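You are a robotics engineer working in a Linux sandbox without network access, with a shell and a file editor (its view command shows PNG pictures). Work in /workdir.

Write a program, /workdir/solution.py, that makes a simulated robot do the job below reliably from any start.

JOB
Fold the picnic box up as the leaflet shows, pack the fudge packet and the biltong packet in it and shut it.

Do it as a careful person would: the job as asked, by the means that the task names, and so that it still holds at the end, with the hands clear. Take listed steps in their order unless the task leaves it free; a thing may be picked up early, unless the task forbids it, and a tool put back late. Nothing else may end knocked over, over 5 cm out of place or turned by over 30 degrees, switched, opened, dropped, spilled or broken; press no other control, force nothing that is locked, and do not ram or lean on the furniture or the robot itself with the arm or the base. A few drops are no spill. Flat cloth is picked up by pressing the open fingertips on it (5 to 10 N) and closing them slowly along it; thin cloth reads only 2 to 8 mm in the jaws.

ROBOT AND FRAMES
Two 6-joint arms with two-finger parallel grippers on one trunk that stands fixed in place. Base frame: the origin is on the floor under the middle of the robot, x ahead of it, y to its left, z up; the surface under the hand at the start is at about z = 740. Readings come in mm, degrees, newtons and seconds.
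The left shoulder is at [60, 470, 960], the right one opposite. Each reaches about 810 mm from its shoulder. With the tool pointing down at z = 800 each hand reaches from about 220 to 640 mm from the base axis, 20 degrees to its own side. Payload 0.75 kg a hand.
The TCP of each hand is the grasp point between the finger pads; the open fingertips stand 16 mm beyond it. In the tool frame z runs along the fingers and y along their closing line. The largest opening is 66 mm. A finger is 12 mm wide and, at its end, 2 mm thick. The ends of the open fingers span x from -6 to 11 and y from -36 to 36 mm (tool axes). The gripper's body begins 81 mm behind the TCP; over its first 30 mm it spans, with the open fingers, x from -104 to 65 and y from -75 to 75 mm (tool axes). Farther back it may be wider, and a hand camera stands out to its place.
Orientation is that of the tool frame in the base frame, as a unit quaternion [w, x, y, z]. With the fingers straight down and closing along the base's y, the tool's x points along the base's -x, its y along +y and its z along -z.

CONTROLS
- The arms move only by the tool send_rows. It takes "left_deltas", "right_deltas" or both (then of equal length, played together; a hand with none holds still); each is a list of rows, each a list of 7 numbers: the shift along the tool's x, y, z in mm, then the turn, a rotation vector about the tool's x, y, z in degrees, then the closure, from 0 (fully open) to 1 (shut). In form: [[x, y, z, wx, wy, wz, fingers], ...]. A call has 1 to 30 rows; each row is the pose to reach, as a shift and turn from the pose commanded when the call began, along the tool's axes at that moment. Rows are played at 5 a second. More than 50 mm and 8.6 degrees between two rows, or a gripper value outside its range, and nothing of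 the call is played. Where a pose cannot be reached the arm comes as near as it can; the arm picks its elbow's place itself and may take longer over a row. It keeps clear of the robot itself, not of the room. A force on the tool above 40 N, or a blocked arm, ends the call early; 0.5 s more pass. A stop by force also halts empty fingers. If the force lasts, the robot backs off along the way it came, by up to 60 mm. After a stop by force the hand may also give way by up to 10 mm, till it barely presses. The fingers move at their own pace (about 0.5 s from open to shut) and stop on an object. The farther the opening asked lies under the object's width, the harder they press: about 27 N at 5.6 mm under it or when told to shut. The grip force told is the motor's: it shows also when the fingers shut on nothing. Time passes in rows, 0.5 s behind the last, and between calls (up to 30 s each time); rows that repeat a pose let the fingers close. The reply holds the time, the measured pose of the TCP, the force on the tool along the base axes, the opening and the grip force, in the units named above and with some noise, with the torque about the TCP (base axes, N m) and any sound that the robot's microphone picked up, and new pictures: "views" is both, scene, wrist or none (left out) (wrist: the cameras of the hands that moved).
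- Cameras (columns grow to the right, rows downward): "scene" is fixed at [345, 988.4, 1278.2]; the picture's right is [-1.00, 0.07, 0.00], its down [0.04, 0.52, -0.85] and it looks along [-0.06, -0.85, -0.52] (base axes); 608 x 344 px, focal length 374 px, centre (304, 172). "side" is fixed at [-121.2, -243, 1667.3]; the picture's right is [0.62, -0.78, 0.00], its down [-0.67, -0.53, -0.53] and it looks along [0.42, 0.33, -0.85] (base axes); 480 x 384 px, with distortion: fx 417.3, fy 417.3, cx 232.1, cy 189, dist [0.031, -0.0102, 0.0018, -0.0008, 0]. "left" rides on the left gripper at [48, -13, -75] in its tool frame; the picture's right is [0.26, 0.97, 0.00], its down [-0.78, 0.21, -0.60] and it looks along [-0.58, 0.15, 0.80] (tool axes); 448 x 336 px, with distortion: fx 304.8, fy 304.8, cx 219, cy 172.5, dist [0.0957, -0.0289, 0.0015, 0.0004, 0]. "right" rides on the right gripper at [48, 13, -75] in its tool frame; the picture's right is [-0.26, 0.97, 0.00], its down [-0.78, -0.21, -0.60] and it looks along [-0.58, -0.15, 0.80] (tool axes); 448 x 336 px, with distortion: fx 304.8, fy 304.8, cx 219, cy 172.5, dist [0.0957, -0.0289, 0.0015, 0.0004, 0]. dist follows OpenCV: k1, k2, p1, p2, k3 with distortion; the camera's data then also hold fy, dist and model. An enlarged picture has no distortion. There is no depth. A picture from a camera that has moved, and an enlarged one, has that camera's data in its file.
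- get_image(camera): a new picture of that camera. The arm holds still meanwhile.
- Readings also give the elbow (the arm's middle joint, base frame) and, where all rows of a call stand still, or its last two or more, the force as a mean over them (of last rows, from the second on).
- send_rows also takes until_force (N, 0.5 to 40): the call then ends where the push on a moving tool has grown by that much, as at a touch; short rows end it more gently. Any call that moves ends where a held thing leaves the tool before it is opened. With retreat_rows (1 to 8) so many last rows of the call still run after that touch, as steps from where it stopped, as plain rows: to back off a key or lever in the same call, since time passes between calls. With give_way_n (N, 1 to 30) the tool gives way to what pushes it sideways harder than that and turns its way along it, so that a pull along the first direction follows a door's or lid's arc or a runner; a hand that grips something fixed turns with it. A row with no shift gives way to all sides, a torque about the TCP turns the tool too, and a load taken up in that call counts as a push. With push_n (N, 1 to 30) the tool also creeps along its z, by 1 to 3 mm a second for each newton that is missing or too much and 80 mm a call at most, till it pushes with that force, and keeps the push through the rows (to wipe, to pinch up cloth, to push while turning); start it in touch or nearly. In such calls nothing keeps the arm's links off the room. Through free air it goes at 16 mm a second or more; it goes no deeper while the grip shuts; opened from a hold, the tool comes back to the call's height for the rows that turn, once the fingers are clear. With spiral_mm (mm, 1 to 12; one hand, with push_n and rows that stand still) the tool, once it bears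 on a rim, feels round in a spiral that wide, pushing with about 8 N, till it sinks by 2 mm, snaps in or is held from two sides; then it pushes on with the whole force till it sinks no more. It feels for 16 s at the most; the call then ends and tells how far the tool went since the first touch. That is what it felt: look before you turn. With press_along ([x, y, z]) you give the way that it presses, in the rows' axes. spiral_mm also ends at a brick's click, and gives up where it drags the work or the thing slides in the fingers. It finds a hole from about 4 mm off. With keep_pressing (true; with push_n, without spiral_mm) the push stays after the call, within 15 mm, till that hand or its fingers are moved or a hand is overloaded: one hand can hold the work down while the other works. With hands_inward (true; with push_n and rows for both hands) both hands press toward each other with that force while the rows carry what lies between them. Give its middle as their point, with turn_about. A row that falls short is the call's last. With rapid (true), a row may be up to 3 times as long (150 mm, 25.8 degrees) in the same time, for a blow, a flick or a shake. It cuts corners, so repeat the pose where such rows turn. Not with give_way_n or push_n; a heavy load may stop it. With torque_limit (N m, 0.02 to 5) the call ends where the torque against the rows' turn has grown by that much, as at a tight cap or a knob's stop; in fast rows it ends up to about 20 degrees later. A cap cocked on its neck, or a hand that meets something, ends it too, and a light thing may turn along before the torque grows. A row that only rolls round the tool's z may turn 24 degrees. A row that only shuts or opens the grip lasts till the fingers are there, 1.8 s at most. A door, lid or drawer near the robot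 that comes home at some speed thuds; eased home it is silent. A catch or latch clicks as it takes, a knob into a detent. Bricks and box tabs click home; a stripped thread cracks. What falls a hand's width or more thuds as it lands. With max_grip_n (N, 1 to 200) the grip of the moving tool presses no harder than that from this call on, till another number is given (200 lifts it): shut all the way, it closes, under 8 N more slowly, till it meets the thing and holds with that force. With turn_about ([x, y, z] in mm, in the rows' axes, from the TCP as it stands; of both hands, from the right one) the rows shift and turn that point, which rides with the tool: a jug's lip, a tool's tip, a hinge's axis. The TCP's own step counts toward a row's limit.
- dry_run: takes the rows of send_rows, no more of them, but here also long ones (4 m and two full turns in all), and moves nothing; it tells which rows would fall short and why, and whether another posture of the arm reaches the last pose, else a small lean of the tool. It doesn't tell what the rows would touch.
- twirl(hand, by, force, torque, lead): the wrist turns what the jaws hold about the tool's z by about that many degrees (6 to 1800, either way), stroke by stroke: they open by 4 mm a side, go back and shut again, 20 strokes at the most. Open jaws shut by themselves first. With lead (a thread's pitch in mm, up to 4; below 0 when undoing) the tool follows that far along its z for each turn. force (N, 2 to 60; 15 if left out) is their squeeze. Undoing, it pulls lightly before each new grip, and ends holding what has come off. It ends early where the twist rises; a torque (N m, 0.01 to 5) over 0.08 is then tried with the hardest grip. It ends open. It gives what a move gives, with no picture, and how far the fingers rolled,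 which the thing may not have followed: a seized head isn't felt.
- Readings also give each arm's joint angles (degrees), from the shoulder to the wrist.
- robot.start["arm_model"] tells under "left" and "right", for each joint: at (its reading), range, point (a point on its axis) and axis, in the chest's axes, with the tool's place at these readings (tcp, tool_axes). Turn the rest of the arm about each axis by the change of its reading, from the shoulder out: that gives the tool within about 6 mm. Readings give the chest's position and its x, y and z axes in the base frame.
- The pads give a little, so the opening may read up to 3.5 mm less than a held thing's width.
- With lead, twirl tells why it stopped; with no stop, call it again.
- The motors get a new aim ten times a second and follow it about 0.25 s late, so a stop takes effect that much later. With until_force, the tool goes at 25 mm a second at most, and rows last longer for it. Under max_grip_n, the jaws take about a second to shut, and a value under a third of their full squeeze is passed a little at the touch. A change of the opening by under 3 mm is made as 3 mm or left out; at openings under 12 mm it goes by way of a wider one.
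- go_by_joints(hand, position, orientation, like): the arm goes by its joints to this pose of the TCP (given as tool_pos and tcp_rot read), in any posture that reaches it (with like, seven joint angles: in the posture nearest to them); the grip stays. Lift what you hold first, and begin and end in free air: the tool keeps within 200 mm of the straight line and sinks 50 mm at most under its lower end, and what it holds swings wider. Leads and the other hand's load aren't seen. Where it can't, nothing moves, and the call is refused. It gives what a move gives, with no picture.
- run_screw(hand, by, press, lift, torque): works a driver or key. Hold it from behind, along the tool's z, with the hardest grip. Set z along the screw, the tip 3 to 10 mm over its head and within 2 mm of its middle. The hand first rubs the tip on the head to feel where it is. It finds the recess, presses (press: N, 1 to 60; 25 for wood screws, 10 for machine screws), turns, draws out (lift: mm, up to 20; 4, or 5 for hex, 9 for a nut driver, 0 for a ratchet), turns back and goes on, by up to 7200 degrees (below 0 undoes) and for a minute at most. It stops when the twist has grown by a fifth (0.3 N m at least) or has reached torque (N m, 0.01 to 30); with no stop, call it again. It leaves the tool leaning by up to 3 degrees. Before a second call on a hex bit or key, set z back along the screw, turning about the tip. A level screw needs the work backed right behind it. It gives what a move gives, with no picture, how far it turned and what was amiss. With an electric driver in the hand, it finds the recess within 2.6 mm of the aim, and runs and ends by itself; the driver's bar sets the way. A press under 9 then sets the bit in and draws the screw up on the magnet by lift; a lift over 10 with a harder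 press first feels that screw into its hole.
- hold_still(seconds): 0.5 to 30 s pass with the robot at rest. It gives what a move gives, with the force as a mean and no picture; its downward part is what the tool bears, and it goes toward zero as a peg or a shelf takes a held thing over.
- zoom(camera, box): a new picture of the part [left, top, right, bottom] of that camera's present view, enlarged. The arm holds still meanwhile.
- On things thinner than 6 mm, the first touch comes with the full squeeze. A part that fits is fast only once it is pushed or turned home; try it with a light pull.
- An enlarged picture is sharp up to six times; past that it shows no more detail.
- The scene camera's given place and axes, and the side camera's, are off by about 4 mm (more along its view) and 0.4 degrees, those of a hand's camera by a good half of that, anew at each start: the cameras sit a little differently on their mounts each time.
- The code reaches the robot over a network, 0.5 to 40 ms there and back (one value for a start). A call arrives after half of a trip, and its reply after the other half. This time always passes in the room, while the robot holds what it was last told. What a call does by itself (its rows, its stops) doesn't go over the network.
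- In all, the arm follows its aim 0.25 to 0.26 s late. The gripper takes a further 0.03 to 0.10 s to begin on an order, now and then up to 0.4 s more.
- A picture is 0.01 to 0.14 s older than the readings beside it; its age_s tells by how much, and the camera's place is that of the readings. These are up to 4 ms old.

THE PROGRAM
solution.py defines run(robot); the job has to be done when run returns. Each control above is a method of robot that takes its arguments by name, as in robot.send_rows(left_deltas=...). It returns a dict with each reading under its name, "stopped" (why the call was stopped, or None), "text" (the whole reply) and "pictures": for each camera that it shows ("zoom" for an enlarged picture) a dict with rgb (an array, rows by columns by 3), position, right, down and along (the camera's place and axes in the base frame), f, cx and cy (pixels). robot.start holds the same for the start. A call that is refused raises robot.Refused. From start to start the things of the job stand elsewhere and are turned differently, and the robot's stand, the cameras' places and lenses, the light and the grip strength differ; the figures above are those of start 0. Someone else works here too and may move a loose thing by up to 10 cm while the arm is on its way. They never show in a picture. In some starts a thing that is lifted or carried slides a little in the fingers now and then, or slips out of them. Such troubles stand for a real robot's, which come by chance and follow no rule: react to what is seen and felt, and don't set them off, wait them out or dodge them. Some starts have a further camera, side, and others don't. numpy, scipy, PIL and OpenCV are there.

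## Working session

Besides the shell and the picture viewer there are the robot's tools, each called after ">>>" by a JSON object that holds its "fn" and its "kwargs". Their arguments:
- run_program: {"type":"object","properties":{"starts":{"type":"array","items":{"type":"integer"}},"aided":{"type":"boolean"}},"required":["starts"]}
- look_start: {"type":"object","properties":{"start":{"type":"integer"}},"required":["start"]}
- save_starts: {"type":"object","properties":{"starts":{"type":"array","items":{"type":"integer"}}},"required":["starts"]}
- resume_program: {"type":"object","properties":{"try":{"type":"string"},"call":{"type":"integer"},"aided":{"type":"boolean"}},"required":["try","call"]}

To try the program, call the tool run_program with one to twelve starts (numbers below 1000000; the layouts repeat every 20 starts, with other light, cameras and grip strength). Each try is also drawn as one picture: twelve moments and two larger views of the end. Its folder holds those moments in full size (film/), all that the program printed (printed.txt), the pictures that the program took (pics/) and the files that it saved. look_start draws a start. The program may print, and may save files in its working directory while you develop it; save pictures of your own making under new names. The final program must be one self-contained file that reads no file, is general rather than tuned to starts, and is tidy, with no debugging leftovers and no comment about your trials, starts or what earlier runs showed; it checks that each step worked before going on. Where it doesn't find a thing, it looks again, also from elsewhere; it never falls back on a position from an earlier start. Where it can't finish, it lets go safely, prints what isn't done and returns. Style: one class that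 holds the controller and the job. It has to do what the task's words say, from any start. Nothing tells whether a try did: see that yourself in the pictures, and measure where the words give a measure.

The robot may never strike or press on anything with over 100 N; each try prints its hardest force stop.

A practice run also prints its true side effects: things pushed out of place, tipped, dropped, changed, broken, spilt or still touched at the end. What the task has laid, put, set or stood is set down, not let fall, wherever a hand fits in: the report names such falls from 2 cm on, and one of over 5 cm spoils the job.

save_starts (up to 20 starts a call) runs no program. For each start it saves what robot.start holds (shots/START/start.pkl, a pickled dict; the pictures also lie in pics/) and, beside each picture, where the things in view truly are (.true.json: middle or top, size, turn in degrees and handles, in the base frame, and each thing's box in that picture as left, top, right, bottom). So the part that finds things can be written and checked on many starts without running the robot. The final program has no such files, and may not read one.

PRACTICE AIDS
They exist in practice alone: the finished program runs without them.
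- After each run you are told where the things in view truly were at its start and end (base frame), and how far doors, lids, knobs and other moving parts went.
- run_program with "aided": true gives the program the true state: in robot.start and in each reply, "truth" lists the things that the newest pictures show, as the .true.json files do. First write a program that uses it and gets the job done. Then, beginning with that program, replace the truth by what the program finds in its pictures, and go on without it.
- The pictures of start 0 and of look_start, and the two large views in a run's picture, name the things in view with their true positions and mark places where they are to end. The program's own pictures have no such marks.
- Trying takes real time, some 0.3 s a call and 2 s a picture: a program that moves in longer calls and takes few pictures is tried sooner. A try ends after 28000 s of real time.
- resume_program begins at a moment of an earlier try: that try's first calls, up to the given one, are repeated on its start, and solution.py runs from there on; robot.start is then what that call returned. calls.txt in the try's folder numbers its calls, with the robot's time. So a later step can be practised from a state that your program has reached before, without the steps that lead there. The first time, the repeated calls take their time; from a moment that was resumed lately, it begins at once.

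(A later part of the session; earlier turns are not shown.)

```bash
cd /workdir; cat dev/st1.py | head -120; cat dev/show; ls runs/055_start0; cat runs/055_start0/printed.txt | head
```

```text
def sd(a): return math.sin(math.radians(a))
def cd(a): return math.cos(math.radians(a))
class X:
    def __init__(s,c,cal):
        s.c=c; s.T=Two(c,cal); s.L,s.R=s.T.L,s.T.R; s.S=Scene(c,s.T)
    def W(s,*p): return s.S.W(*p)
    def look(s,tag,at=(0,0,40),w=400,cam='scene'): s.S.look(tag,cam,at,w); s.S.upd()
    def ang(s,n): return s.c.truth[n]['now']
    def go(s,a,wps,pt=Z3,mm=25,deg=6,dF=5,**kw): return s.T.go(a,a.line(wps,pt,mm,deg,dF),**kw)
    def hop(s,a,p,R,g,pt,z=830):
        p0,R0=a.goal(); p0=p0+R0@pt
        if p0[2]<z-3: s.go(a,[(A(p0[0],p0[1],z),None,None,Z3)],pt,dF=99)
        s.T.go(a,a.joint(A(p[0],p[1],max(z,p[2])),R,g,pt))
        if p[2]<z: s.go(a,[(p,)],pt,20)
    def hold(s,a,u,v,R,N=25,z=830,F=Z3):
        t=TIP(); s.hop(a,s.W(u,v,14),s.S.Q@R,1,t,z); s.go(a,[(s.W(u,v,2.8),),(None,None,None,F+A(0,0,-N))],t,5)
    def free(s,a,z=830):
        t=TIP(); s.go(a,[(None,None,None,Z3)],t,dF=10); p,R=a.goal(); p=p+R@t; s.go(a,[(A(p[0],p[1],z),)],t)
    def aside(s,a):
        k=1 if a.h=='left' else -1; s.free(a); R=a.goal()[1]; s.T.go(a,a.joint(A(350,s.S.B[1]+k*210,850),Rx(-k*20)@DOWN,None,TIP()))
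    def track(s,a,pts,R,side):
        # pts: (point, gap, force[, R]) for the finger on that side of the hand
        out=[]
        for p,g,F,*r in pts:
            R=r[0] if r else R; t=TIP(side*g/2); q=a.ik(p-R@t,R); F=A(*F); out.append((q,1-g/66,F,a.bend(q,F,t)))
        return out
    def off(s,a,o,n): return (a.at(o)-a.goal()[0]-a.goal()[1]@o)@n
    def wait(s,t): s.c.note(s.c.robot.hold_still(seconds=t))
    def side(s,k,presses=((145,10),)):
        name='right side' if k>0 else 'left side'; L,R=s.L,s.R; Q=s.S.Q; n=Q@A(k,0,0)
        s.hold(R,-60*k,0,Rx(35)@DOWN if k>0 else Rz(-15)@Rx(42)@Rz(15)@DOWN,F=3*n); hp=lambda:s.W(86.5*k,42,1.4); P=lambda b,r:arcp(hp(),n,b,r)[0]; N=lambda b:-n*sd(b)+A(0,0,cd(b))
        r,o,Rh=s.lift(L,P,n,53.2,-k,lambda:s.ang(name),G=58 if k>0 else 66,roll=4 if k>0 else 2); s.stroke(L,P,n,53.2,o,r,60)
        s.T.go(L,s.track(L,[(P(b,r),g,-H*n) for g,b,r,H in ((50,72,45,5),(42,85,42,4),(34,100,42,4),(26,112,42,4))],Rh,-k))
        for top,t in presses:
            s.T.go(L,s.track(L,[(P(b,43),22 if b<130 else 14,F*N(b)) for b,F in ((112,4),(122,4.5),(133,5),(139,6),(145,7),(150,11),(153,13)) if b<=top],Rh,-k))
            if t: s.wait(t)
            s.look(f'over {top} {t}',(60*k,0,40),300)
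            s.T.go(L,s.track(L,[(P(b,43),g,F*N(b)) for b,g,F in ((135,22,3),(120,26,1),(105,34,0),(90,42,0),(75,50,0),(65,58,0))],Rh,-k))
        s.go(L,[(P(65,43)+A(0,0,40),)],o); s.aside(L); s.free(R); s.look('rest',(60*k,0,40),300)
    def ear(s,a,ku,kv,tilt=20):
        name=f"{'right' if ku>0 else 'left'} {'back' if kv>0 else 'front'} ear"; Q=s.S.Q; sign=-ku*kv
        R=Q@Rx(-kv*tilt)@upright(A(ku,0,0),sign); R0=Q@Rx(-kv*tilt)@Ry(5*ku)@upright(A(ku,0,0),sign); P=lambda u,v,z:s.W(u*ku,v*kv,z); o=TIP(sign*22.5)
        s.hop(a,P(116,124,62),R0,1-45/66,o)
        s.go(a,[(P(116,124,15),),(P(88,126,15),),(P(75,122,15),),(P(64,113,16),),(P(57,100,18),R),(P(55,84,22),)],o,9)
        s.T.go(a,s.track(a,[(P(55,84,22),g,Z3) for g in (34,23,13,13)],R,sign)+s.track(a,[(P(u,v,24),g,Z3) for u,v,g in ((45,92,13),(48,100,13),(50,104,26),(51,105,40),(52,105,54),(52,105,66),(52,103,66),(51,97,66),(49,88,66),(48,78,66),(48,66,66),(50,54,66))],R,-sign))
        s.T.go(a,[(a.ik(P(87,54,24)-R@TIP(),R),g,Z3,np.zeros(6)) for g in (.2,.4,.6,.8,1,1,1)]); s.wait(2); s.look('flat',(70*ku,90*kv,30),260); print('   gap',s.c.r[a.h+'_finger_gap'],s.c.r[a.h+'_grasp_force'])
        s.T.go(a,a.stay(.6)+a.stay(.3)); s.go(a,[(P(87,54,90),)],TIP(),16); s.look(name)
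    def ears(s):
        L,R=s.L,s.R
        s.hold(R,0,-20,Rx(32)@DOWN,20); s.ear(L,1,1); s.ear(L,-1,1); s.aside(L); s.aside(R)
        s.hold(L,0,20,Rx(-32)@DOWN,20); s.ear(R,1,-1,32); s.ear(R,-1,-1,20); s.aside(R); s.free(L)
    def stroke(s,a,P,n,Ln,o,r,top,H=6):
        Z=A(0,0,1); e=P(r,Ln); h=min(e[2]-740,9); z=e[2]-740-h; out=P(0,Ln+8)
        s.go(a,[(out+Z*(z+3),),(out+Z*z,None,None,(0,0,-3 if z<.5 else 0))],o,5)
        V=7 if z<.5 else 1; s.go(a,[(e-Z*h,None,None,-H*n*.5-V*Z),(None,None,None,-H*n-V*Z),(None,None,None,-H*n)],o,3,dF=3)
        s.go(a,[(P(b,Ln)-Z*h,None,None,-H*n) for b in np.linspace(r+3,top,int((top-r)/6)+1)],o)
        print(f'   stroke from {r} to {top}: off {s.off(a,o,n):.1f} gf {s.c.r[a.h+"_grasp_force"]} tip',s.S.inv(a.at(o)))
    def lift(s,a,P,n,Ln,sign,rest,G=50,roll=5,H=6,top=40,need=6,pre=np.eye(3)):
        o=TIP(sign*G/2); R=pre@lean(n,-roll)@upright(n,sign); Z=A(0,0,1)
        s.hop(a,P(0,Ln+8)+Z*9,R,1-G/66,o)
        for k in range(6):
            r=rest()
            if r>=need: return r,o,R
            s.stroke(a,P,n,Ln,o,r,top,H)
            s.go(a,[(P(top*.6,Ln),None,None,-2*n),(P(top*.3,Ln+4),None,None,Z3),(P(0,Ln+10)+Z*10,)],o,8,dF=3); s.look('lift',s.S.inv(P(0,0)),260)
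        raise RuntimeError('no lift')
    def precrease(s,held=False):
        L,R=s.L,s.R; Q=s.S.Q; n=Q@A(0,-1,0); Z=A(0,0,1)
        if not held: s.hold(L,0,-103,Rx(-45)@DOWN)
        P=lambda b,r:arcp(s.W(0,-144.5,1.4)+6.8*(n*cd(b/2)+Z*sd(b/2)),n,b,r)[0]
        r0=s.lift(R,P,n,51.2,-1,lambda:s.ang('wall top')+s.ang('inner wall'),top=48,need=6,H=7,roll=15)[0]
        U=lean(n,-40)@upright(n,-1); G=24; o=TIP(-G/2); h=P(r0,51.2)[2]-740; r1=51.2-.8*h
        s.go(R,[(P(0,66)+Z*12,U,1-G/66),(P(0,62)+Z*3,),(P(0,60)+Z,None,None,(0,0,-2))],o,8)
        s.go(R,[(P(0,r1)+Z,None,None,-4*n-Z)]+[(P(b,r),None,None,-3*n) for b,r in ((6,r1-1),(14,min(r1-2,44)),(24,41),(36,40),(50,40),(65,40),(80,40),(95,40))],o,8,dF=2)
        s.T.go(R,s.track(R,[(P(b,38),g,3*(-n*sd(b)+Z*cd(b))) for b,g in ((105,18),(115,12),(125,6),(135,0),(143,0),(150,0))],U,-1)); o=TIP(); s.wait(3); s.look('pre',(0,-120,30),300)
        s.go(R,[(P(130,42),None,None,Z3),(P(95,45),),(P(70,60),),(P(70,60)+Z*30,)],o,15,dF=9); s.free(L); s.look('pre2',(0,-120,30),300)
    def front(s):
        L,R=s.L,s.R; Q=s.S.Q; n=Q@A(0,-1,0); Z=A(0,0,1); h0=s.W(0,-91.5,1.4); U=upright(n,-1); o=TIP(-33)
        s.hold(L,0,10,Rx(-35)@DOWN)
        P=lambda b,r:arcp(h0,n,b,r)[0]
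        s.hop(R,P(0,85)+Z*70,lean(n,-45)@U,0,o); s.go(R,[(P(0,85)+Z*20,),(P(0,70)+Z*5,),(P(0,64)+Z*1.5,None,None,(0,0,-3))],o,8); s.look('ready',(0,-120,30),300)
        s.go(R,[(P(0,55)+Z*1.5,None,None,-4*n-Z)]+[(P(b,r),None,None,-4*n) for b,r in ((8,52),(16,50),(25,47),(35,45))],o,4); s.look('35',(0,-120,30),300)
        s.go(R,[(P(b,44),None,None,-3.5*n) for b in (45,55,65,75,86)],o,6); s.look('86',(0,-90,30),300)
        D=lambda v,z:h0-n*v+Z*z; pts=[]
        for zo,vi,zi in ((42,46,82),(38,45,73),(35,43,65),(32,39,56),(30,35,48),(28,31,41),(28,27,36),(28,22,32),(28,17,29.5),(28,12,28)):
            vo=-3.5; pts.append((D(vo,zo),math.hypot(vi-vo,zi-zo),-4*n-Z*(zi<66)*3,lean(n,-math.degrees(math.atan2(zi-zo,vi-vo)))@U))
        for k in (0,5):
            s.T.go(R,s.track(R,pts[k:k+5],None,-1)); s.look('down',(0,-90,30),300); s.tips(R)
        s.go(R,[(D(3.4,20),U,None,-4*n)],TIP(),4); r=s.T.go(R,R.stay(1)*4); print(r['text']); s.look('pinch',(0,-90,30),300); s.tips(R)
        s.T.go(R,R.stay(.6)*2); s.go(R,[(None,None,None,Z3),(D(3.4,90),)],TIP()); s.look('front',(0,-90,30),300)
    def tips(s,a): s.S.tips(a)
    def drag(s,x,y,yaw,grips,N=12):
        t=TIP(); T=s.T; hands=[a for a,*_ in grips]; z=A(0,0,-N)
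        for a,u,v,R in grips: s.hop(a,s.W(u,v,14),R,1,t)
        T.settle(*hands); T.run(**{a.h[0].upper():a.line([(s.W(u,v,2.8),),(None,None,None,z)],t,5) for a,u,v,R in grips})
        loc=[s.S.inv(a.at(t)) for a in hands]; B1,Q1=A(x,y,740),Rz(yaw); mu=.3
        for it in range(5):
            now=[a.at(t) for a in hands]; end=[B1+Q1@p for p in loc]; err=max(np.linalg.norm((a-b)[:2]) for a,b in zip(now,end)); print('   drag',it,err,now)
            if err<3.5: break
            d0=now[0]-now[1]; d1=end[0]-end[1]; turn=math.degrees(math.atan2(d0[0]*d1[1]-d0[1]*d1[0],d0[:2]@d1[:2])); n=math.ceil(err/12)+1; P={}
            for a,p in zip(hands,now):
                m0,m1=sum(now)/2,sum(end)/2; way=[m0+(m1-m0)*f+Rz(turn*f)@(p-m0) for f in np.linspace(0,1,n+1)]; R=a.goal()[1]; P[a.h[0].upper()]=[]
                for p0,p1 in zip(way,way[1:]):
                    d=(p1-p0)*A(1,1,0); p1=A(p1[0],p1[1],742.8); P[a.h[0].upper()]+=s.track(a,[(p1,0,z+d/np.linalg.norm(d)*min(1,np.linalg.norm(d)*n/err*1.5)*mu*N)],R,1)
            T.run(**P); mu+=.08
        T.run(**{a.h[0].upper():s.track(a,[(A(*a.at(t)[:2],h),0,F) for h,F in ((742.8,z),(742.8,z/2),(744,Z3),(755,Z3),(785,Z3),(815,Z3))],a.goal()[1],1) for a in hands}); s.look('dragged',(0,50,0),700)
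    def limit(s,a,R,g,pt,y,z=740):
        # nearest x that the point can take
        p0,R0=s.c.cmd[a.h]; lo,hi=170,290
        while hi-lo>2:
            x=(lo+hi)/2; rows=[[float(v) for v in (*(R0.T@(A(*P)-R@pt-p0)),*lg(R0.T@R),g)] for P in ((330,y,860),(330,y,z),(x,y,z))]
            r=s.c.note(s.c.robot.dry_run(**{a.h+'_deltas':rows}))
            if any('short' in k for k in r): lo=x
            else: hi=x
        return hi
    def side2(s,k,top=145,t=10):
        name='right side' if k>0 else 'left side'; L,R=s.L,s.R; Q=s.S.Q; n=Q@A(k,0,0); Z=A(0,0,1)
        s.hold(R,-60*k,0,Rx(35)@DOWN if k>0 else Rz(-15)@Rx(42)@Rz(15)@DOWN,F=3*n); hp=lambda:s.W(86.5*k,15,1.4); P=lambda b,r:arcp(hp(),n,b,r)[0]; N=lambda b:-n*sd(b)+A(0,0,cd(b))
        o=A(8,0,16); Rh=Q@Rz(180)@DOWN
        s.hop(L,P(0,61)+Z*9,Rh,1,o)
#!/bin/bash
# show [cols] [scale] [first] : output and montage of the newest run
cd /workdir; rm -f dev/m.png; D=$(ls -d runs/* | tail -1); cat $D/out.txt; F=$(ls $D/pics/*.png | grep -v /000_ | tail -n +${3:-1}); [ -n "$F" ] && python3 dev/mont.py dev/m.png ${1:-3} ${2:-0.7} $F; date
calls.txt
film
film.png
log.pkl
out.txt
pics
printed.txt
solution.py
Stopped: the near side slips off the finger. Not done: fold the near side, fold the far side, fold the far front ear, fold the far back ear, fold the near front ear, fold the near back ear, clear the working area, roll the front wall over the ears, fold the back wall and the flap, fold the far wing, fold the near wing, lift the lid off the table, pack the biltong packet, pack the fudge packet, shut the lid.
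```

```bash
cd /workdir; for s in 2 13 15; do echo == $s; awk '/STEP fold the far wing/{p=1} /STEP lift the lid/{p=0} p' runs/055_start$s/out.txt | grep -v "missing\| fit \|moved\|released" | sed 's/fs:[0-9]* ns.*iw:[0-9]*//' | cut -c1-190 | head -30; done
```

```text
== 2
[517] t=882 real=2693 STEP fold the far wing |  bw:13 l:10 fl:64 [-0.9 1.4 -0.6]
[518] look ok [319.3 39.0 1.3] err [1.0 -1.5 0.5] ns:-5 fbe:5 nbe:7 ffe:8 nfe:11 bw:-3 l:3 | true  bw:13 l:10 fl:64
[518] t=886 station [319.3 39.0 1.3] -100.0 [315.0 -82.0 0.0] 12.0 |  bw:13 l:10 fl:64 [-1.0 1.5 -0.5]
[528] look ok [319.3 -83.9 0.2] err [2.4 -1.4 0.3] ns:-5 fbe:5 nbe:7 ffe:8 nfe:11 bw:-3 l:3 | true  bw:13 l:10 fl:64
[541] t=926 engaged L + [74.7 241.4 6.2] - [126.4 241.4 2.0] err [-2.2 0.1 2.1] F [11.9 1.7 -4.2] gap 51.8 gf 6.4
[542] t=928 stroke 0 40 9 L + [55.5 234.5 32.3] - [105.0 233.4 27.6] err [-13.0 -7.9 -1.4] F [3.4 -3.4 -2.1] gap 49.8 gf 0.1 |  bw:11 l:3 fwg:5 fl:64 [-2.4 4.4 -0.3]
[545] t=932 engaged L + [74.8 241.4 6.3] - [125.8 241.4 2.2] err [-2.5 0.1 2.2] F [12.8 -1.8 -2.1] gap 51.2 gf 4.9
[546] t=934 stroke 0 40 9 L + [64.7 241.3 30.5] - [114.9 241.3 26.4] err [-3.5 0.0 -2.5] F [7.8 -4.4 -4.7] gap 50.4 gf 1.7 |  bw:11 l:3 fwg:44 fl:64 [-2.4 4.4 -0.3]
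[549] t=938 engaged L + [71.1 238.3 5.0] - [121.3 238.0 0.9] err [-5.9 -3.3 0.6] F [7.0 -2.5 -2.6] gap 50.4 gf 2.2
[550] t=940 stroke 12 60 5 L + [48.3 238.4 31.5] - [98.4 238.1 26.8] err [-8.4 -3.1 -3.5] F [7.4 -4.0 -5.1] gap 50.4 gf 2.1 |  bw:11 l:3 fwg:67 fl:64 [-2.4 4.4 -0.3]
[551] t=943 high 1.6 7.0 |  bw:11 l:3 fwg:158 fl:64 [-2.4 4.4 -0.3]
[553] t=948 over L + [29.2 239.5 14.1] - [47.3 239.5 12.7] err [-4.0 -1.3 -1.8] F [3.1 -0.3 3.6] gap 18.2 gf 0.8 |  bw:11 l:3 fwg:160 fl:64 [-2.4 4.4 -0.3]
[557] look ok [316.0 -82.4 -0.5] err [-0.9 0.1 -0.3] ns:-5 fbe:5 nbe:7 ffe:8 nfe:11 bw:5 l:-6 | true  bw:10 l:7 fwg:93 fl:64
[557] t=957 real=2905 STEP fold the near wing |  bw:10 l:7 fwg:93 fl:64 [0.9 -0.1 0.3]
[557] t=957 station [316.0 -82.4 -0.5] -48.6 [370.0 -82.0 -1.0] 6.0 |  bw:10 l:7 fwg:93 fl:64 [0.9 -0.1 0.3]
[570] look ok [369.7 -79.8 -0.3] err [-1.2 1.8 0.2] fbe:5 nbe:7 ffe:8 nfe:11 bw:6 l:-7 | true  bw:10 l:8 fwg:93 fl:64
[570] t=978 station [369.7 -79.8 -0.3] 3.3 [370.0 -82.0 -1.0] 6.0 |  bw:10 l:8 fwg:93 fl:64 [1.2 -1.8 -0.2]
[583] t=997 engaged L + [-126.8 245.9 -1.0] - [-63.6 246.2 2.0] err [1.6 1.6 -0.9] F [-12.8 1.8 -2.7] gap 63.3 gf 6.0
[584] t=999 stroke 0 40 9 L + [-105.8 247.9 31.6] - [-44.4 249.5 35.6] err [12.1 3.5 2.7] F [-0.4 0.1 -1.4] gap 61.6 gf 0.0 |  bw:10 l:3 fwg:93 fl:64 [0.2 0.2 -0.2]
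[587] t=1003 engaged L + [-104.1 247.9 5.6] - [-42.7 250.7 9.9] err [23.4 3.5 5.6] F [-0.3 0.5 -3.0] gap 61.6 gf 0.1
[588] t=1005 stroke 0 40 9 L + [-106.4 247.3 31.6] - [-44.9 248.7 35.5] err [11.6 2.9 2.7] F [-0.9 -0.5 -2.8] gap 61.6 gf 0.1 |  bw:10 l:3 fwg:93 fl:64 [0.2 0.2 -0.2]
[591] t=1010 engaged L + [-127.1 245.2 -0.4] - [-63.1 245.8 2.6] err [1.6 0.8 -0.4] F [-14.7 -0.4 -2.6] gap 64.1 gf 7.9
[592] t=1011 stroke 0 40 11 L + [-108.0 246.5 31.9] - [-46.5 247.8 35.6] err [10.0 2.1 3.0] F [-0.2 -0.0 -2.6] gap 61.6 gf 0.0 |  bw:10 l:3 fwg:93 nwg:7 fl:64 [0.2 0.2 -0.2]
[595] t=1016 engaged L + [-126.5 246.2 -0.7] - [-63.6 246.4 2.2] err [1.7 1.8 -0.7] F [-9.3 1.5 -2.8] gap 63.0 gf 5.2
[596] t=1018 stroke 0 40 7 L + [-116.2 246.5 26.3] - [-54.1 247.3 29.3] err [2.1 2.0 -2.7] F [-4.7 0.5 -6.0] gap 62.2 gf 2.2 |  bw:10 l:3 fwg:93 nwg:43 fl:64 [0.2 0.2 -0.2]
[599] t=1022 engaged L + [-124.0 246.9 0.1] - [-61.7 247.3 3.3] err [3.2 2.5 -0.2] F [-5.2 1.4 -2.3] gap 62.4 gf 2.8
[600] t=1024 stroke 12 60 5 L + [-102.5 247.6 29.2] - [-40.4 248.4 32.2] err [4.2 3.1 -1.0] F [-4.4 0.2 -6.3] gap 62.2 gf 1.3 |  bw:10 l:3 fwg:93 nwg:65 fl:64 [0.2 0.2 -0.2]
[601] t=1027 high 0.7 7.0 |  bw:10 l:3 fwg:93 nwg:160 fl:64 [0.2 0.2 -0.2]
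[603] t=1032 over L + [-46.1 247.2 12.6] - [-27.9 247.2 13.4] err [3.9 2.3 -1.9] F [-3.1 1.9 3.6] gap 18.2 gf 0.5 |  bw:10 l:3 fwg:93 nwg:161 fl:64 [0.2 0.2 0.1]
[607] look ok [369.4 -79.8 -0.7] err [-0.5 1.8 0.0] fbe:5 nbe:7 ffe:8 nfe:11 bw:4 l:-5 | true  bw:10 l:6 fwg:93 nwg:93 fl:64
== 13
[421] t=764 real=2507 STEP fold the far wing |  bw:13 l:10 fl:65 [0.9 1.8 -0.4]
[422] look ok [341.7 39.9 -1.0] err [-0.5 -1.0 0.1] fbe:-3 ffe:9 nfe:10 wt:3 | true  bw:13 l:10 fl:65
[422] t=768 station [341.7 39.9 -1.0] -100.0 [308.0 -82.0 0.0] 12.5 |  bw:13 l:10 fl:65 [0.5 1.0 -0.1]
[432] look ok [309.0 -83.9 0.1] err [1.6 -1.5 0.2] fbe:-3 ffe:9 nfe:10 | true  bw:12 l:9 fl:65
[445] t=807 engaged L + [74.6 240.9 4.8] - [126.0 241.4 0.9] err [-0.5 -0.5 1.0] F [13.5 -1.4 -3.9] gap 51.5 gf 4.9
[446] t=809 stroke 0 40 9 L + [55.9 234.7 31.4] - [105.6 234.0 26.9] err [-12.1 -7.1 -2.1] F [3.9 -4.4 -2.2] gap 49.9 gf 0.0 |  bw:11 l:3 fwg:3 fl:65 [-1.7 4.5 -0.3]
[449] t=814 engaged L + [73.6 240.8 6.0] - [125.3 241.3 2.1] err [-1.3 -0.6 2.1] F [11.8 1.1 -2.5] gap 51.8 gf 6.2
[450] t=816 stroke 0 40 9 L + [63.9 240.8 30.9] - [114.5 241.3 26.9] err [-2.1 -0.5 -2.0] F [8.4 -4.9 -4.8] gap 50.8 gf 2.1 |  bw:11 l:3 fwg:44 fl:65 [-1.7 4.5 -0.6]
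[453] t=820 engaged L + [70.4 238.5 5.3] - [121.0 238.7 1.3] err [-4.5 -3.2 1.0] F [4.8 -1.5 -1.5] gap 50.8 gf 2.4
[454] t=822 stroke 12 60 5 L + [49.4 238.6 30.6] - [99.7 238.2 26.2] err [-6.7 -2.8 -4.0] F [7.5 -4.5 -5.3] gap 50.5 gf 1.2 |  bw:11 l:3 fwg:67 fl:65 [-1.7 4.5 -0.3]
[455] t=825 high -0.1 7.0 |  bw:11 l:3 fwg:159 fl:65 [-1.7 4.5 -0.3]
[457] t=830 over L + [29.8 240.5 12.7] - [48.4 240.6 11.3] err [-2.7 -0.2 -3.2] F [1.8 1.2 4.4] gap 18.6 gf 0.9 |  bw:11 l:3 fwg:161 fl:65 [-1.7 4.5 -0.3]
[461] look ok [309.4 -81.8 0.1] err [2.0 0.7 0.2] fbe:-3 ffe:9 nfe:10 l:-3 | true  bw:10 l:7 fwg:93 fl:65
[461] t=839 real=2728 STEP fold the near wing |  bw:10 l:7 fwg:93 fl:65 [-2.0 -0.7 -0.2]
[461] t=839 station [309.4 -81.8 0.1] -50.6 [370.0 -82.0 0.0] 6.2 |  bw:10 l:7 fwg:93 fl:65 [-2.0 -0.7 -0.2]
[473] look ok [368.4 -83.3 -0.1] err [-0.0 0.6 -0.2] fbe:-3 ffe:9 nfe:10 bw:3 l:-4 | true  bw:10 l:7 fwg:93 fl:65
[483] t=876 engaged L + [-125.3 244.5 -1.8] - [-61.5 244.8 1.2] err [2.6 2.6 -1.7] F [-11.9 2.8 -2.7] gap 63.9 gf 5.4
[484] t=878 stroke 0 40 9 L + [-106.1 244.6 29.8] - [-44.2 246.4 33.5] err [11.4 2.6 0.9] F [-0.2 -0.2 -2.9] gap 62.0 gf 0.0 |  bw:10 l:3 fwg:93 fl:65 [-1.0 2.4 -0.3]
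[487] t=883 engaged L + [-125.2 244.6 -1.9] - [-61.8 245.3 1.2] err [2.5 2.7 -1.9] F [-11.0 3.0 -3.5] gap 63.5 gf 5.1
[488] t=885 stroke 0 40 9 L + [-105.8 244.7 29.7] - [-44.0 246.4 33.4] err [11.6 2.6 0.8] F [0.7 0.7 -3.3] gap 62.0 gf 0.1 |  bw:10 l:3 fwg:93 fl:65 [-1.0 2.4 -0.3]
[491] t=889 engaged L + [-125.3 242.8 -1.1] - [-60.6 243.8 2.2] err [3.1 -0.1 -1.0] F [-13.9 -0.6 -1.7] gap 64.8 gf 7.8
[492] t=891 stroke 0 40 11 L + [-106.9 244.7 29.8] - [-45.0 246.3 33.7] err [10.6 1.7 0.9] F [0.2 0.6 -3.4] gap 62.0 gf 0.0 |  bw:10 l:3 fwg:93 nwg:5 fl:65 [-1.0 1.4 -0.3]
[495] t=896 engaged L + [-123.9 246.3 -1.4] - [-60.5 246.3 1.7] err [2.4 2.7 -1.4] F [-8.9 2.2 -1.7] gap 63.5 gf 4.3
[496] t=898 stroke 0 40 7 L + [-104.3 247.0 30.2] - [-42.4 248.6 33.8] err [11.8 3.3 1.2] F [-0.1 -0.3 -2.3] gap 62.0 gf 0.1 |  bw:10 l:3 fwg:93 nwg:10 fl:65 [-1.0 1.4 0.0]
[498] t=899 TROUBLE the near wing slips off the finger |  bw:10 l:3 fwg:93 nwg:10 fl:65 [-1.0 1.4 0.0]
[506] look ok [367.7 -83.9 -1.5] err [-0.7 -0.0 -0.1] fbe:-3 ffe:9 nfe:10 bw:6 l:-6 nwg:-7 | true  bw:9 l:6 fwg:93 nwg:10 fl:65
[518] t=929 engaged L + [-123.9 246.3 -1.3] - [-60.4 246.5 1.7] err [2.8 3.1 -1.2] F [-11.1 2.6 -1.7] gap 63.5 gf 5.0
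[519] t=930 stroke 0 40 9 L + [-109.1 243.8 29.9] - [-47.2 244.7 33.5] err [7.3 0.6 1.0] F [-0.3 -0.1 -2.9] gap 62.0 gf 0.1 |  bw:9 l:2 fwg:93 nwg:12 fl:65 [-0.3 2.0 0.1]
[522] t=935 engaged L + [-123.5 245.6 -0.5] - [-59.7 245.8 2.7] err [3.4 2.4 -0.5] F [-10.1 2.8 -1.4] gap 63.9 gf 5.1
[523] t=937 stroke 0 40 9 L + [-109.0 244.2 30.4] - [-47.1 244.9 33.9] err [7.4 1.0 1.5] F [-0.0 0.8 -2.2] gap 62.0 gf 0.0 |  bw:9 l:2 fwg:93 nwg:13 fl:65 [-0.3 2.0 0.1]
== 15
[416] t=750 real=2422 STEP fold the far wing |  bw:12 l:10 fl:66 [0.2 0.4 -0.4]
[417] look ok [336.6 40.8 -1.3] err [-0.4 -0.0 -0.1] fbe:-3 ffe:9 nfe:12 | true  bw:12 l:10 fl:66
[417] t=753 station [336.6 40.8 -1.3] -100.0 [295.0 -82.0 5.0] 14.8 |  bw:12 l:10 fl:66 [0.4 0.0 0.1]
[430] look ok [303.4 -84.0 0.3] err [-1.5 -0.6 -0.4] fbe:-3 ffe:9 nfe:12 | true  bw:11 l:9 fl:66
[443] t=794 engaged L + [73.9 241.5 6.7] - [125.2 241.3 3.1] err [-1.1 -1.0 3.2] F [14.1 -1.8 -2.2] gap 51.4 gf 5.8
[444] t=796 stroke 0 40 9 L + [55.2 236.7 31.4] - [104.8 234.6 26.8] err [-14.4 -5.7 -2.1] F [2.8 -3.5 -1.8] gap 49.8 gf 0.0 |  bw:10 l:3 fwg:5 fl:66 [2.4 2.6 1.1]
[447] t=800 engaged L + [75.9 240.3 6.8] - [127.4 239.2 2.8] err [-2.2 -0.9 2.9] F [11.2 -1.0 -1.5] gap 51.6 gf 5.6
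[448] t=802 stroke 0 40 9 L + [66.2 240.8 32.9] - [116.5 239.7 29.2] err [-3.0 -0.6 0.2] F [9.0 -3.9 -3.7] gap 50.5 gf 3.1 |  bw:10 l:3 fwg:44 fl:66 [2.4 2.6 1.1]
[451] t=806 engaged L + [74.0 240.0 5.4] - [124.3 238.9 1.6] err [-4.0 -1.2 1.3] F [5.4 -0.3 -1.4] gap 50.5 gf 2.1
[452] t=809 stroke 12 60 5 L + [52.2 240.5 33.2] - [102.5 239.2 29.1] err [-5.5 -1.3 -1.2] F [7.7 -2.9 -4.1] gap 50.5 gf 2.0 |  bw:10 l:3 fwg:63 fl:66 [2.4 2.6 1.1]
[453] t=812 high 1.4 7.0 |  bw:10 l:3 fwg:164 fl:66 [2.4 2.6 0.7]
[455] t=816 over L + [30.2 241.2 14.1] - [48.5 240.9 12.8] err [-2.5 -0.9 -1.7] F [3.5 -0.4 3.4] gap 18.4 gf 1.1 |  bw:10 l:3 fwg:166 fl:66 [2.4 2.6 0.7]
[459] look ok [304.6 -83.7 -0.1] err [-1.3 -0.3 -0.5] fbe:-3 ffe:9 nfe:12 l:-4 | true  bw:9 l:6 fwg:96 fl:66
[459] t=825 real=2641 STEP fold the near wing |  bw:9 l:6 fwg:96 fl:66 [1.3 0.3 0.5]
[459] t=825 station [304.6 -83.7 -0.1] -35.2 [370.0 -82.0 0.0] 7.0 |  bw:9 l:6 fwg:96 fl:66 [1.3 0.3 0.5]
[471] look ok [369.7 -82.0 0.2] err [-0.2 1.0 -0.3] fbe:-3 ffe:9 nfe:12 | true  bw:9 l:6 fwg:96 fl:66
[484] t=864 engaged L + [-126.6 243.7 1.8] - [-62.8 243.2 4.7] err [0.1 -0.9 1.9] F [-12.8 1.4 -0.6] gap 63.9 gf 5.8
[485] t=866 stroke 0 40 9 L + [-105.3 246.3 30.6] - [-43.5 247.2 34.1] err [10.9 1.8 1.7] F [-0.8 0.2 -2.4] gap 61.9 gf 0.1 |  bw:9 l:2 fwg:96 fl:66 [0.2 1.0 0.3]
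[488] t=871 engaged L + [-126.5 244.0 1.7] - [-62.7 243.7 4.6] err [0.2 -0.6 1.8] F [-13.4 2.2 -0.9] gap 63.9 gf 7.2
[489] t=873 stroke 0 40 9 L + [-105.1 246.3 30.8] - [-43.3 247.0 34.1] err [11.1 1.8 1.9] F [0.1 0.8 -3.2] gap 61.9 gf 0.1 |  bw:9 l:2 fwg:96 fl:66 [0.2 1.0 0.3]
[492] t=877 engaged L + [-126.4 244.2 1.7] - [-62.0 243.8 4.7] err [0.6 -0.4 1.7] F [-16.7 3.8 0.3] gap 64.5 gf 7.9
[493] t=879 stroke 0 40 11 L + [-105.8 246.4 30.5] - [-44.0 247.3 33.8] err [10.5 1.9 1.6] F [-0.5 0.0 -1.8] gap 61.9 gf 0.0 |  bw:9 l:2 fwg:96 nwg:2 fl:66 [0.2 1.0 0.3]
[496] t=883 engaged L + [-126.5 243.2 1.7] - [-62.8 242.5 4.7] err [0.1 -1.4 1.7] F [-10.4 1.5 2.8] gap 63.8 gf 5.8
[497] t=885 stroke 0 40 7 L + [-118.7 243.4 26.9] - [-55.9 243.1 29.6] err [-2.0 -1.2 -2.0] F [-7.2 -2.8 -4.5] gap 62.8 gf 2.6 |  bw:9 l:2 fwg:96 nwg:37 fl:66 [0.2 1.0 0.3]
[500] t=889 engaged L + [-124.2 243.3 2.1] - [-61.2 243.4 5.1] err [1.5 -1.2 1.8] F [-8.9 1.2 -0.5] gap 63.1 gf 3.7
[501] t=892 stroke 12 60 5 L + [-103.0 243.7 29.6] - [-40.4 243.8 32.8] err [1.1 -0.8 -0.6] F [-5.3 -1.1 -2.8] gap 62.7 gf 1.8 |  bw:9 l:2 fwg:96 nwg:61 fl:66 [-0.8 1.0 0.3]
[502] t=894 high -0.3 7.0 |  bw:9 l:2 fwg:96 nwg:167 fl:66 [-0.8 1.0 0.3]
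[504] t=899 over L + [-48.3 245.5 11.2] - [-29.4 245.5 12.0] err [0.5 0.3 -3.3] F [-4.2 1.8 3.9] gap 18.9 gf 1.6 |  bw:9 l:2 fwg:96 nwg:168 fl:66 [-0.8 -0.0 0.3]
[508] look ok [368.7 -81.5 0.1] err [-0.1 1.5 0.0] fbe:-3 ffe:9 nfe:12 fw:-3 | true  bw:9 l:6 fwg:96 nwg:97 fl:66
```

```bash
cd /workdir; for s in 0 1 2 3 5 7 8 12 13 15 17 19; do echo "== $s $(grep -h '^table' runs/055_start$s/out.txt)"; awk '/STEP fold the near side/{p=1} /STEP fold the far side/{p=0} p' runs/055_start$s/out.txt | grep -A1 " engaged" | grep -v "^--" | head -4 | cut -c1-170; done
```

```text
== 0 table 475.0 132.0 -347.0
[157] t=320 engaged R + [-73.5 -64.3 5.3] - [-139.3 -60.3 2.2] err [1.6 -0.9 2.2] F [-14.9 -6.6 -1.7] gap 66.0 gf 0.8
[158] t=322 stroke 0 40 9 R + [-41.0 -75.7 37.6] - [-106.4 -69.2 33.7] err [22.8 -9.8 -0.9] F [0.2 0.1 -3.2] gap 65.8 gf 0.0 | fs:80 [1.5 -1.0 -0.2]
[161] t=326 engaged R + [-73.7 -63.8 4.9] - [-139.6 -59.7 1.9] err [1.4 -0.5 1.9] F [-14.0 -6.6 -2.1] gap 66.0 gf 0.7
[162] t=328 stroke 0 40 9 R + [-40.2 -75.6 37.7] - [-105.5 -68.7 33.6] err [23.8 -9.5 -0.9] F [-0.7 -0.6 -1.9] gap 65.8 gf 0.0 | fs:80 [1.5 -1.0 -0.2]
== 1 table 476.0 133.0 -350.0
[175] t=371 engaged R + [-72.3 -66.2 3.8] - [-138.2 -61.5 0.9] err [3.0 -2.5 0.9] F [-14.6 -6.2 -1.1] gap 66.1 gf 0.7
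[176] t=373 stroke 0 40 9 R + [-40.7 -76.4 36.2] - [-106.3 -69.4 32.5] err [23.3 -10.5 -2.0] F [0.7 0.2 -2.0] gap 66.1 gf 0.1 | fs:80 [1.8 -1.5 -0.3]
[179] t=377 engaged R + [-72.2 -65.5 2.8] - [-138.1 -60.8 0.0] err [3.0 -1.9 0.0] F [-14.4 -4.4 -0.8] gap 66.1 gf 0.1
[180] t=379 stroke 0 40 9 R + [-65.6 -65.0 28.8] - [-131.5 -60.6 26.0] err [-2.0 -1.7 -8.5] F [-3.3 1.4 -6.0] gap 66.1 gf 0.3 | fs:80 ns:30 [1.8 -1.5 -0.3]
== 2 table 586.0 226.0 -247.0
[117] t=215 engaged R + [-72.0 -62.8 3.2] - [-137.9 -58.1 -0.0] err [1.6 1.8 -0.0] F [-10.3 1.0 -2.4] gap 66.1 gf 0.0
[118] t=217 stroke 0 40 9 R + [-41.6 -72.5 37.7] - [-106.9 -63.6 33.7] err [24.5 -8.2 -0.8] F [-1.1 -1.0 -1.8] gap 66.1 gf 0.1 | fs:79 [1.9 -1.5 1.4]
[121] t=222 engaged R + [-72.6 -62.7 3.2] - [-138.3 -55.9 -0.0] err [4.7 -0.9 -0.0] F [-13.0 -2.8 -2.5] gap 66.1 gf 0.1
[122] t=224 stroke 0 40 9 R + [-41.0 -73.1 39.6] - [-106.4 -64.3 35.4] err [25.1 -9.0 0.9] F [0.8 1.3 -2.3] gap 66.1 gf 0.1 | fs:79 [1.9 -1.5 1.4]
== 3 table 532.0 176.0 -299.0
[131] t=258 engaged R + [-72.6 -62.8 5.4] - [-138.3 -58.2 2.5] err [2.1 1.4 2.4] F [-13.3 -4.2 -1.2] gap 65.9 gf 0.2
[132] t=260 stroke 0 40 9 R + [-41.3 -75.0 36.4] - [-106.6 -67.6 32.6] err [23.5 -8.7 -1.9] F [0.7 0.1 -1.9] gap 65.9 gf 0.0 | fs:80 [1.8 -0.4 0.3]
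[135] t=264 engaged R + [-72.7 -63.4 5.7] - [-138.3 -58.2 2.6] err [3.4 0.7 2.6] F [-12.8 -3.6 -0.4] gap 65.9 gf 0.0
[136] t=266 stroke 0 40 9 R + [-42.3 -74.3 36.3] - [-107.6 -66.7 32.6] err [22.8 -8.5 -1.9] F [-0.1 0.5 -1.8] gap 65.9 gf 0.1 | fs:80 [1.8 -0.4 0.6]
== 5 table 530.0 169.0 -253.0
[123] t=214 engaged R + [-72.3 -65.4 5.0] - [-138.0 -60.8 2.1] err [1.3 0.1 2.1] F [-15.4 -8.8 -0.1] gap 65.9 gf 0.1
[124] t=216 stroke 0 40 9 R + [-38.5 -75.7 39.5] - [-103.8 -68.5 35.4] err [23.9 -7.7 0.8] F [0.0 -1.4 -2.3] gap 65.9 gf 0.1 | fs:80 [-0.4 0.8 -0.0]
[127] t=220 engaged R + [-72.1 -65.5 4.4] - [-137.8 -60.8 1.5] err [1.5 -0.0 1.5] F [-14.5 -7.4 -1.4] gap 65.9 gf 0.2
[128] t=222 stroke 0 40 9 R + [-38.7 -75.7 39.4] - [-104.1 -68.8 35.4] err [23.6 -7.9 0.9] F [-0.5 -0.5 -2.2] gap 65.9 gf 0.0 | fs:80 [-0.4 0.8 -0.0]
== 7 table 536.0 177.0 -294.0
[123] t=218 engaged R + [-72.9 -60.2 4.6] - [-138.7 -56.1 1.8] err [1.0 2.0 1.8] F [-11.2 -0.8 -0.6] gap 66.0 gf 1.7
[124] t=220 stroke 0 40 9 R + [-39.6 -73.6 34.7] - [-104.9 -66.9 30.8] err [23.3 -9.1 -3.7] F [0.2 -0.4 -1.8] gap 65.7 gf 0.1 | fs:80 [0.2 -2.3 -0.1]
[127] t=225 engaged R + [-72.9 -60.0 5.2] - [-138.6 -55.6 2.1] err [1.2 2.2 2.1] F [-12.9 -3.5 -0.9] gap 66.0 gf 1.4
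[128] t=227 stroke 0 40 9 R + [-40.4 -73.2 35.1] - [-105.6 -65.8 31.3] err [23.9 -8.7 -3.2] F [0.3 1.1 -1.9] gap 65.7 gf 0.1 | fs:80 [1.2 -2.3 0.3]
== 8 table 483.0 139.0 -395.0
[98] t=186 engaged R + [-72.3 -62.9 4.0] - [-138.0 -58.4 0.8] err [1.8 0.9 0.8] F [-9.8 2.5 0.7] gap 65.9 gf 0.7
[99] t=188 stroke 0 40 9 R + [-42.7 -75.1 37.1] - [-107.9 -68.0 33.4] err [21.5 -9.5 -1.1] F [0.3 1.6 -1.8] gap 65.7 gf 0.1 | fs:80 [1.3 -0.9 0.2]
[102] t=193 engaged R + [-73.3 -62.7 4.0] - [-138.9 -57.6 0.9] err [2.1 0.9 0.9] F [-9.6 0.6 -1.1] gap 65.9 gf 0.6
[103] t=195 stroke 0 40 9 R + [-42.4 -75.0 38.2] - [-107.5 -67.5 34.0] err [21.8 -10.0 -0.5] F [0.5 -1.0 -1.4] gap 65.7 gf 0.1 | fs:80 [1.3 -1.9 0.2]
== 12 table 575.0 216.0 -348.0
[77] t=149 engaged R + [-73.1 -64.9 4.7] - [-138.8 -60.1 1.7] err [1.7 -0.9 1.7] F [-14.6 -6.8 -0.2] gap 66.0 gf 0.3
[78] t=151 stroke 0 40 9 R + [-41.2 -77.4 36.6] - [-106.7 -70.4 32.8] err [22.3 -11.1 -1.8] F [1.1 0.8 -2.2] gap 66.0 gf 0.1 | fs:81 [0.9 -0.4 0.1]
[81] t=155 engaged R + [-73.4 -65.2 2.9] - [-139.2 -60.7 -0.2] err [1.4 -1.4 -0.2] F [-14.1 -5.8 -1.6] gap 66.0 gf 0.1
[82] t=157 stroke 0 40 9 R + [-42.2 -75.3 37.1] - [-107.7 -68.3 32.9] err [21.4 -9.0 -1.6] F [-0.5 -0.1 -2.7] gap 66.0 gf 0.0 | fs:81 [0.9 -0.4 0.1]
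== 13 table 576.0 219.0 -443.0
[97] t=186 engaged R + [-73.3 -63.0 3.6] - [-139.1 -58.4 0.6] err [0.3 1.0 0.6] F [-14.2 -4.0 -1.2] gap 66.0 gf 0.6
[98] t=188 stroke 0 40 9 R + [-42.1 -73.9 37.2] - [-107.1 -65.5 33.3] err [23.5 -8.1 -1.2] F [0.2 -0.5 -2.7] gap 65.7 gf 0.0 | fs:78 [1.8 -0.7 0.8]
[101] t=192 engaged R + [-73.8 -62.9 4.3] - [-139.5 -56.9 1.2] err [2.8 0.2 1.2] F [-11.9 -3.7 -0.7] gap 66.0 gf 0.7
[102] t=194 stroke 0 40 9 R + [-42.8 -73.0 38.7] - [-107.8 -64.4 34.9] err [23.1 -7.8 0.3] F [-0.3 -0.3 -1.6] gap 65.7 gf 0.0 | fs:78 [1.8 -0.7 1.2]
== 15 table 531.0 173.0 -445.0
[102] t=184 engaged R + [-73.8 -62.1 2.7] - [-139.6 -57.3 -0.2] err [1.9 -0.2 -0.2] F [-13.1 -3.9 -1.9] gap 66.0 gf 0.3
[103] t=186 stroke 0 40 9 R + [-42.0 -72.7 37.0] - [-107.5 -65.6 33.2] err [23.4 -8.5 -1.3] F [0.2 -0.8 -2.2] gap 66.0 gf 0.1 | fs:80 [2.5 -2.2 0.3]
[106] t=190 engaged R + [-74.1 -62.6 2.8] - [-139.9 -57.7 -0.0] err [2.6 -0.7 -0.0] F [-12.2 -3.3 -2.7] gap 66.0 gf 0.2
[107] t=192 stroke 0 40 9 R + [-42.5 -72.7 37.5] - [-108.0 -65.2 33.7] err [23.1 -8.5 -0.8] F [-0.3 0.2 -2.2] gap 66.0 gf 0.0 | fs:80 [2.5 -2.2 0.5]
== 17 table 625.0 264.0 -399.0
[92] t=170 engaged R + [-72.9 -63.0 4.2] - [-138.8 -58.3 1.3] err [0.4 1.9 1.4] F [-12.3 -2.3 -0.4] gap 66.1 gf 0.1
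[93] t=172 stroke 0 40 9 R + [-38.9 -75.1 37.3] - [-104.4 -67.6 33.3] err [23.4 -7.8 -1.2] F [0.7 1.6 -1.9] gap 66.1 gf 0.0 | fs:78 [-0.9 0.9 0.5]
[96] t=176 engaged R + [-72.7 -63.2 4.6] - [-138.5 -58.2 1.6] err [0.9 1.5 1.6] F [-9.9 0.3 -1.3] gap 66.1 gf 0.1
[97] t=178 stroke 0 40 9 R + [-38.0 -74.1 37.5] - [-103.5 -66.1 33.5] err [24.7 -7.0 -1.0] F [0.5 1.1 -2.6] gap 66.1 gf 0.0 | fs:78 [-0.9 0.9 0.8]
== 19 table 587.0 227.0 -297.0
[129] t=242 engaged R + [-73.5 -65.0 3.2] - [-139.4 -60.0 0.1] err [1.9 -1.2 0.1] F [-13.8 -4.7 -1.9] gap 66.1 gf 0.5
[130] t=245 stroke 0 40 9 R + [-45.0 -75.6 38.8] - [-110.2 -68.5 34.8] err [19.3 -9.7 0.2] F [-0.4 -1.0 -1.1] gap 65.7 gf 0.1 | fs:81 [1.3 -0.4 0.2]
[133] t=249 engaged R + [-73.6 -64.0 3.3] - [-139.4 -59.0 0.3] err [1.8 -0.3 0.3] F [-14.7 -3.6 -1.5] gap 66.1 gf 0.0
[134] t=251 stroke 0 40 9 R + [-46.5 -75.4 38.6] - [-111.8 -68.5 34.8] err [17.8 -9.7 0.3] F [-0.4 -0.7 -2.6] gap 65.7 gf 0.1 | fs:81 [1.3 -0.4 0.2]
```

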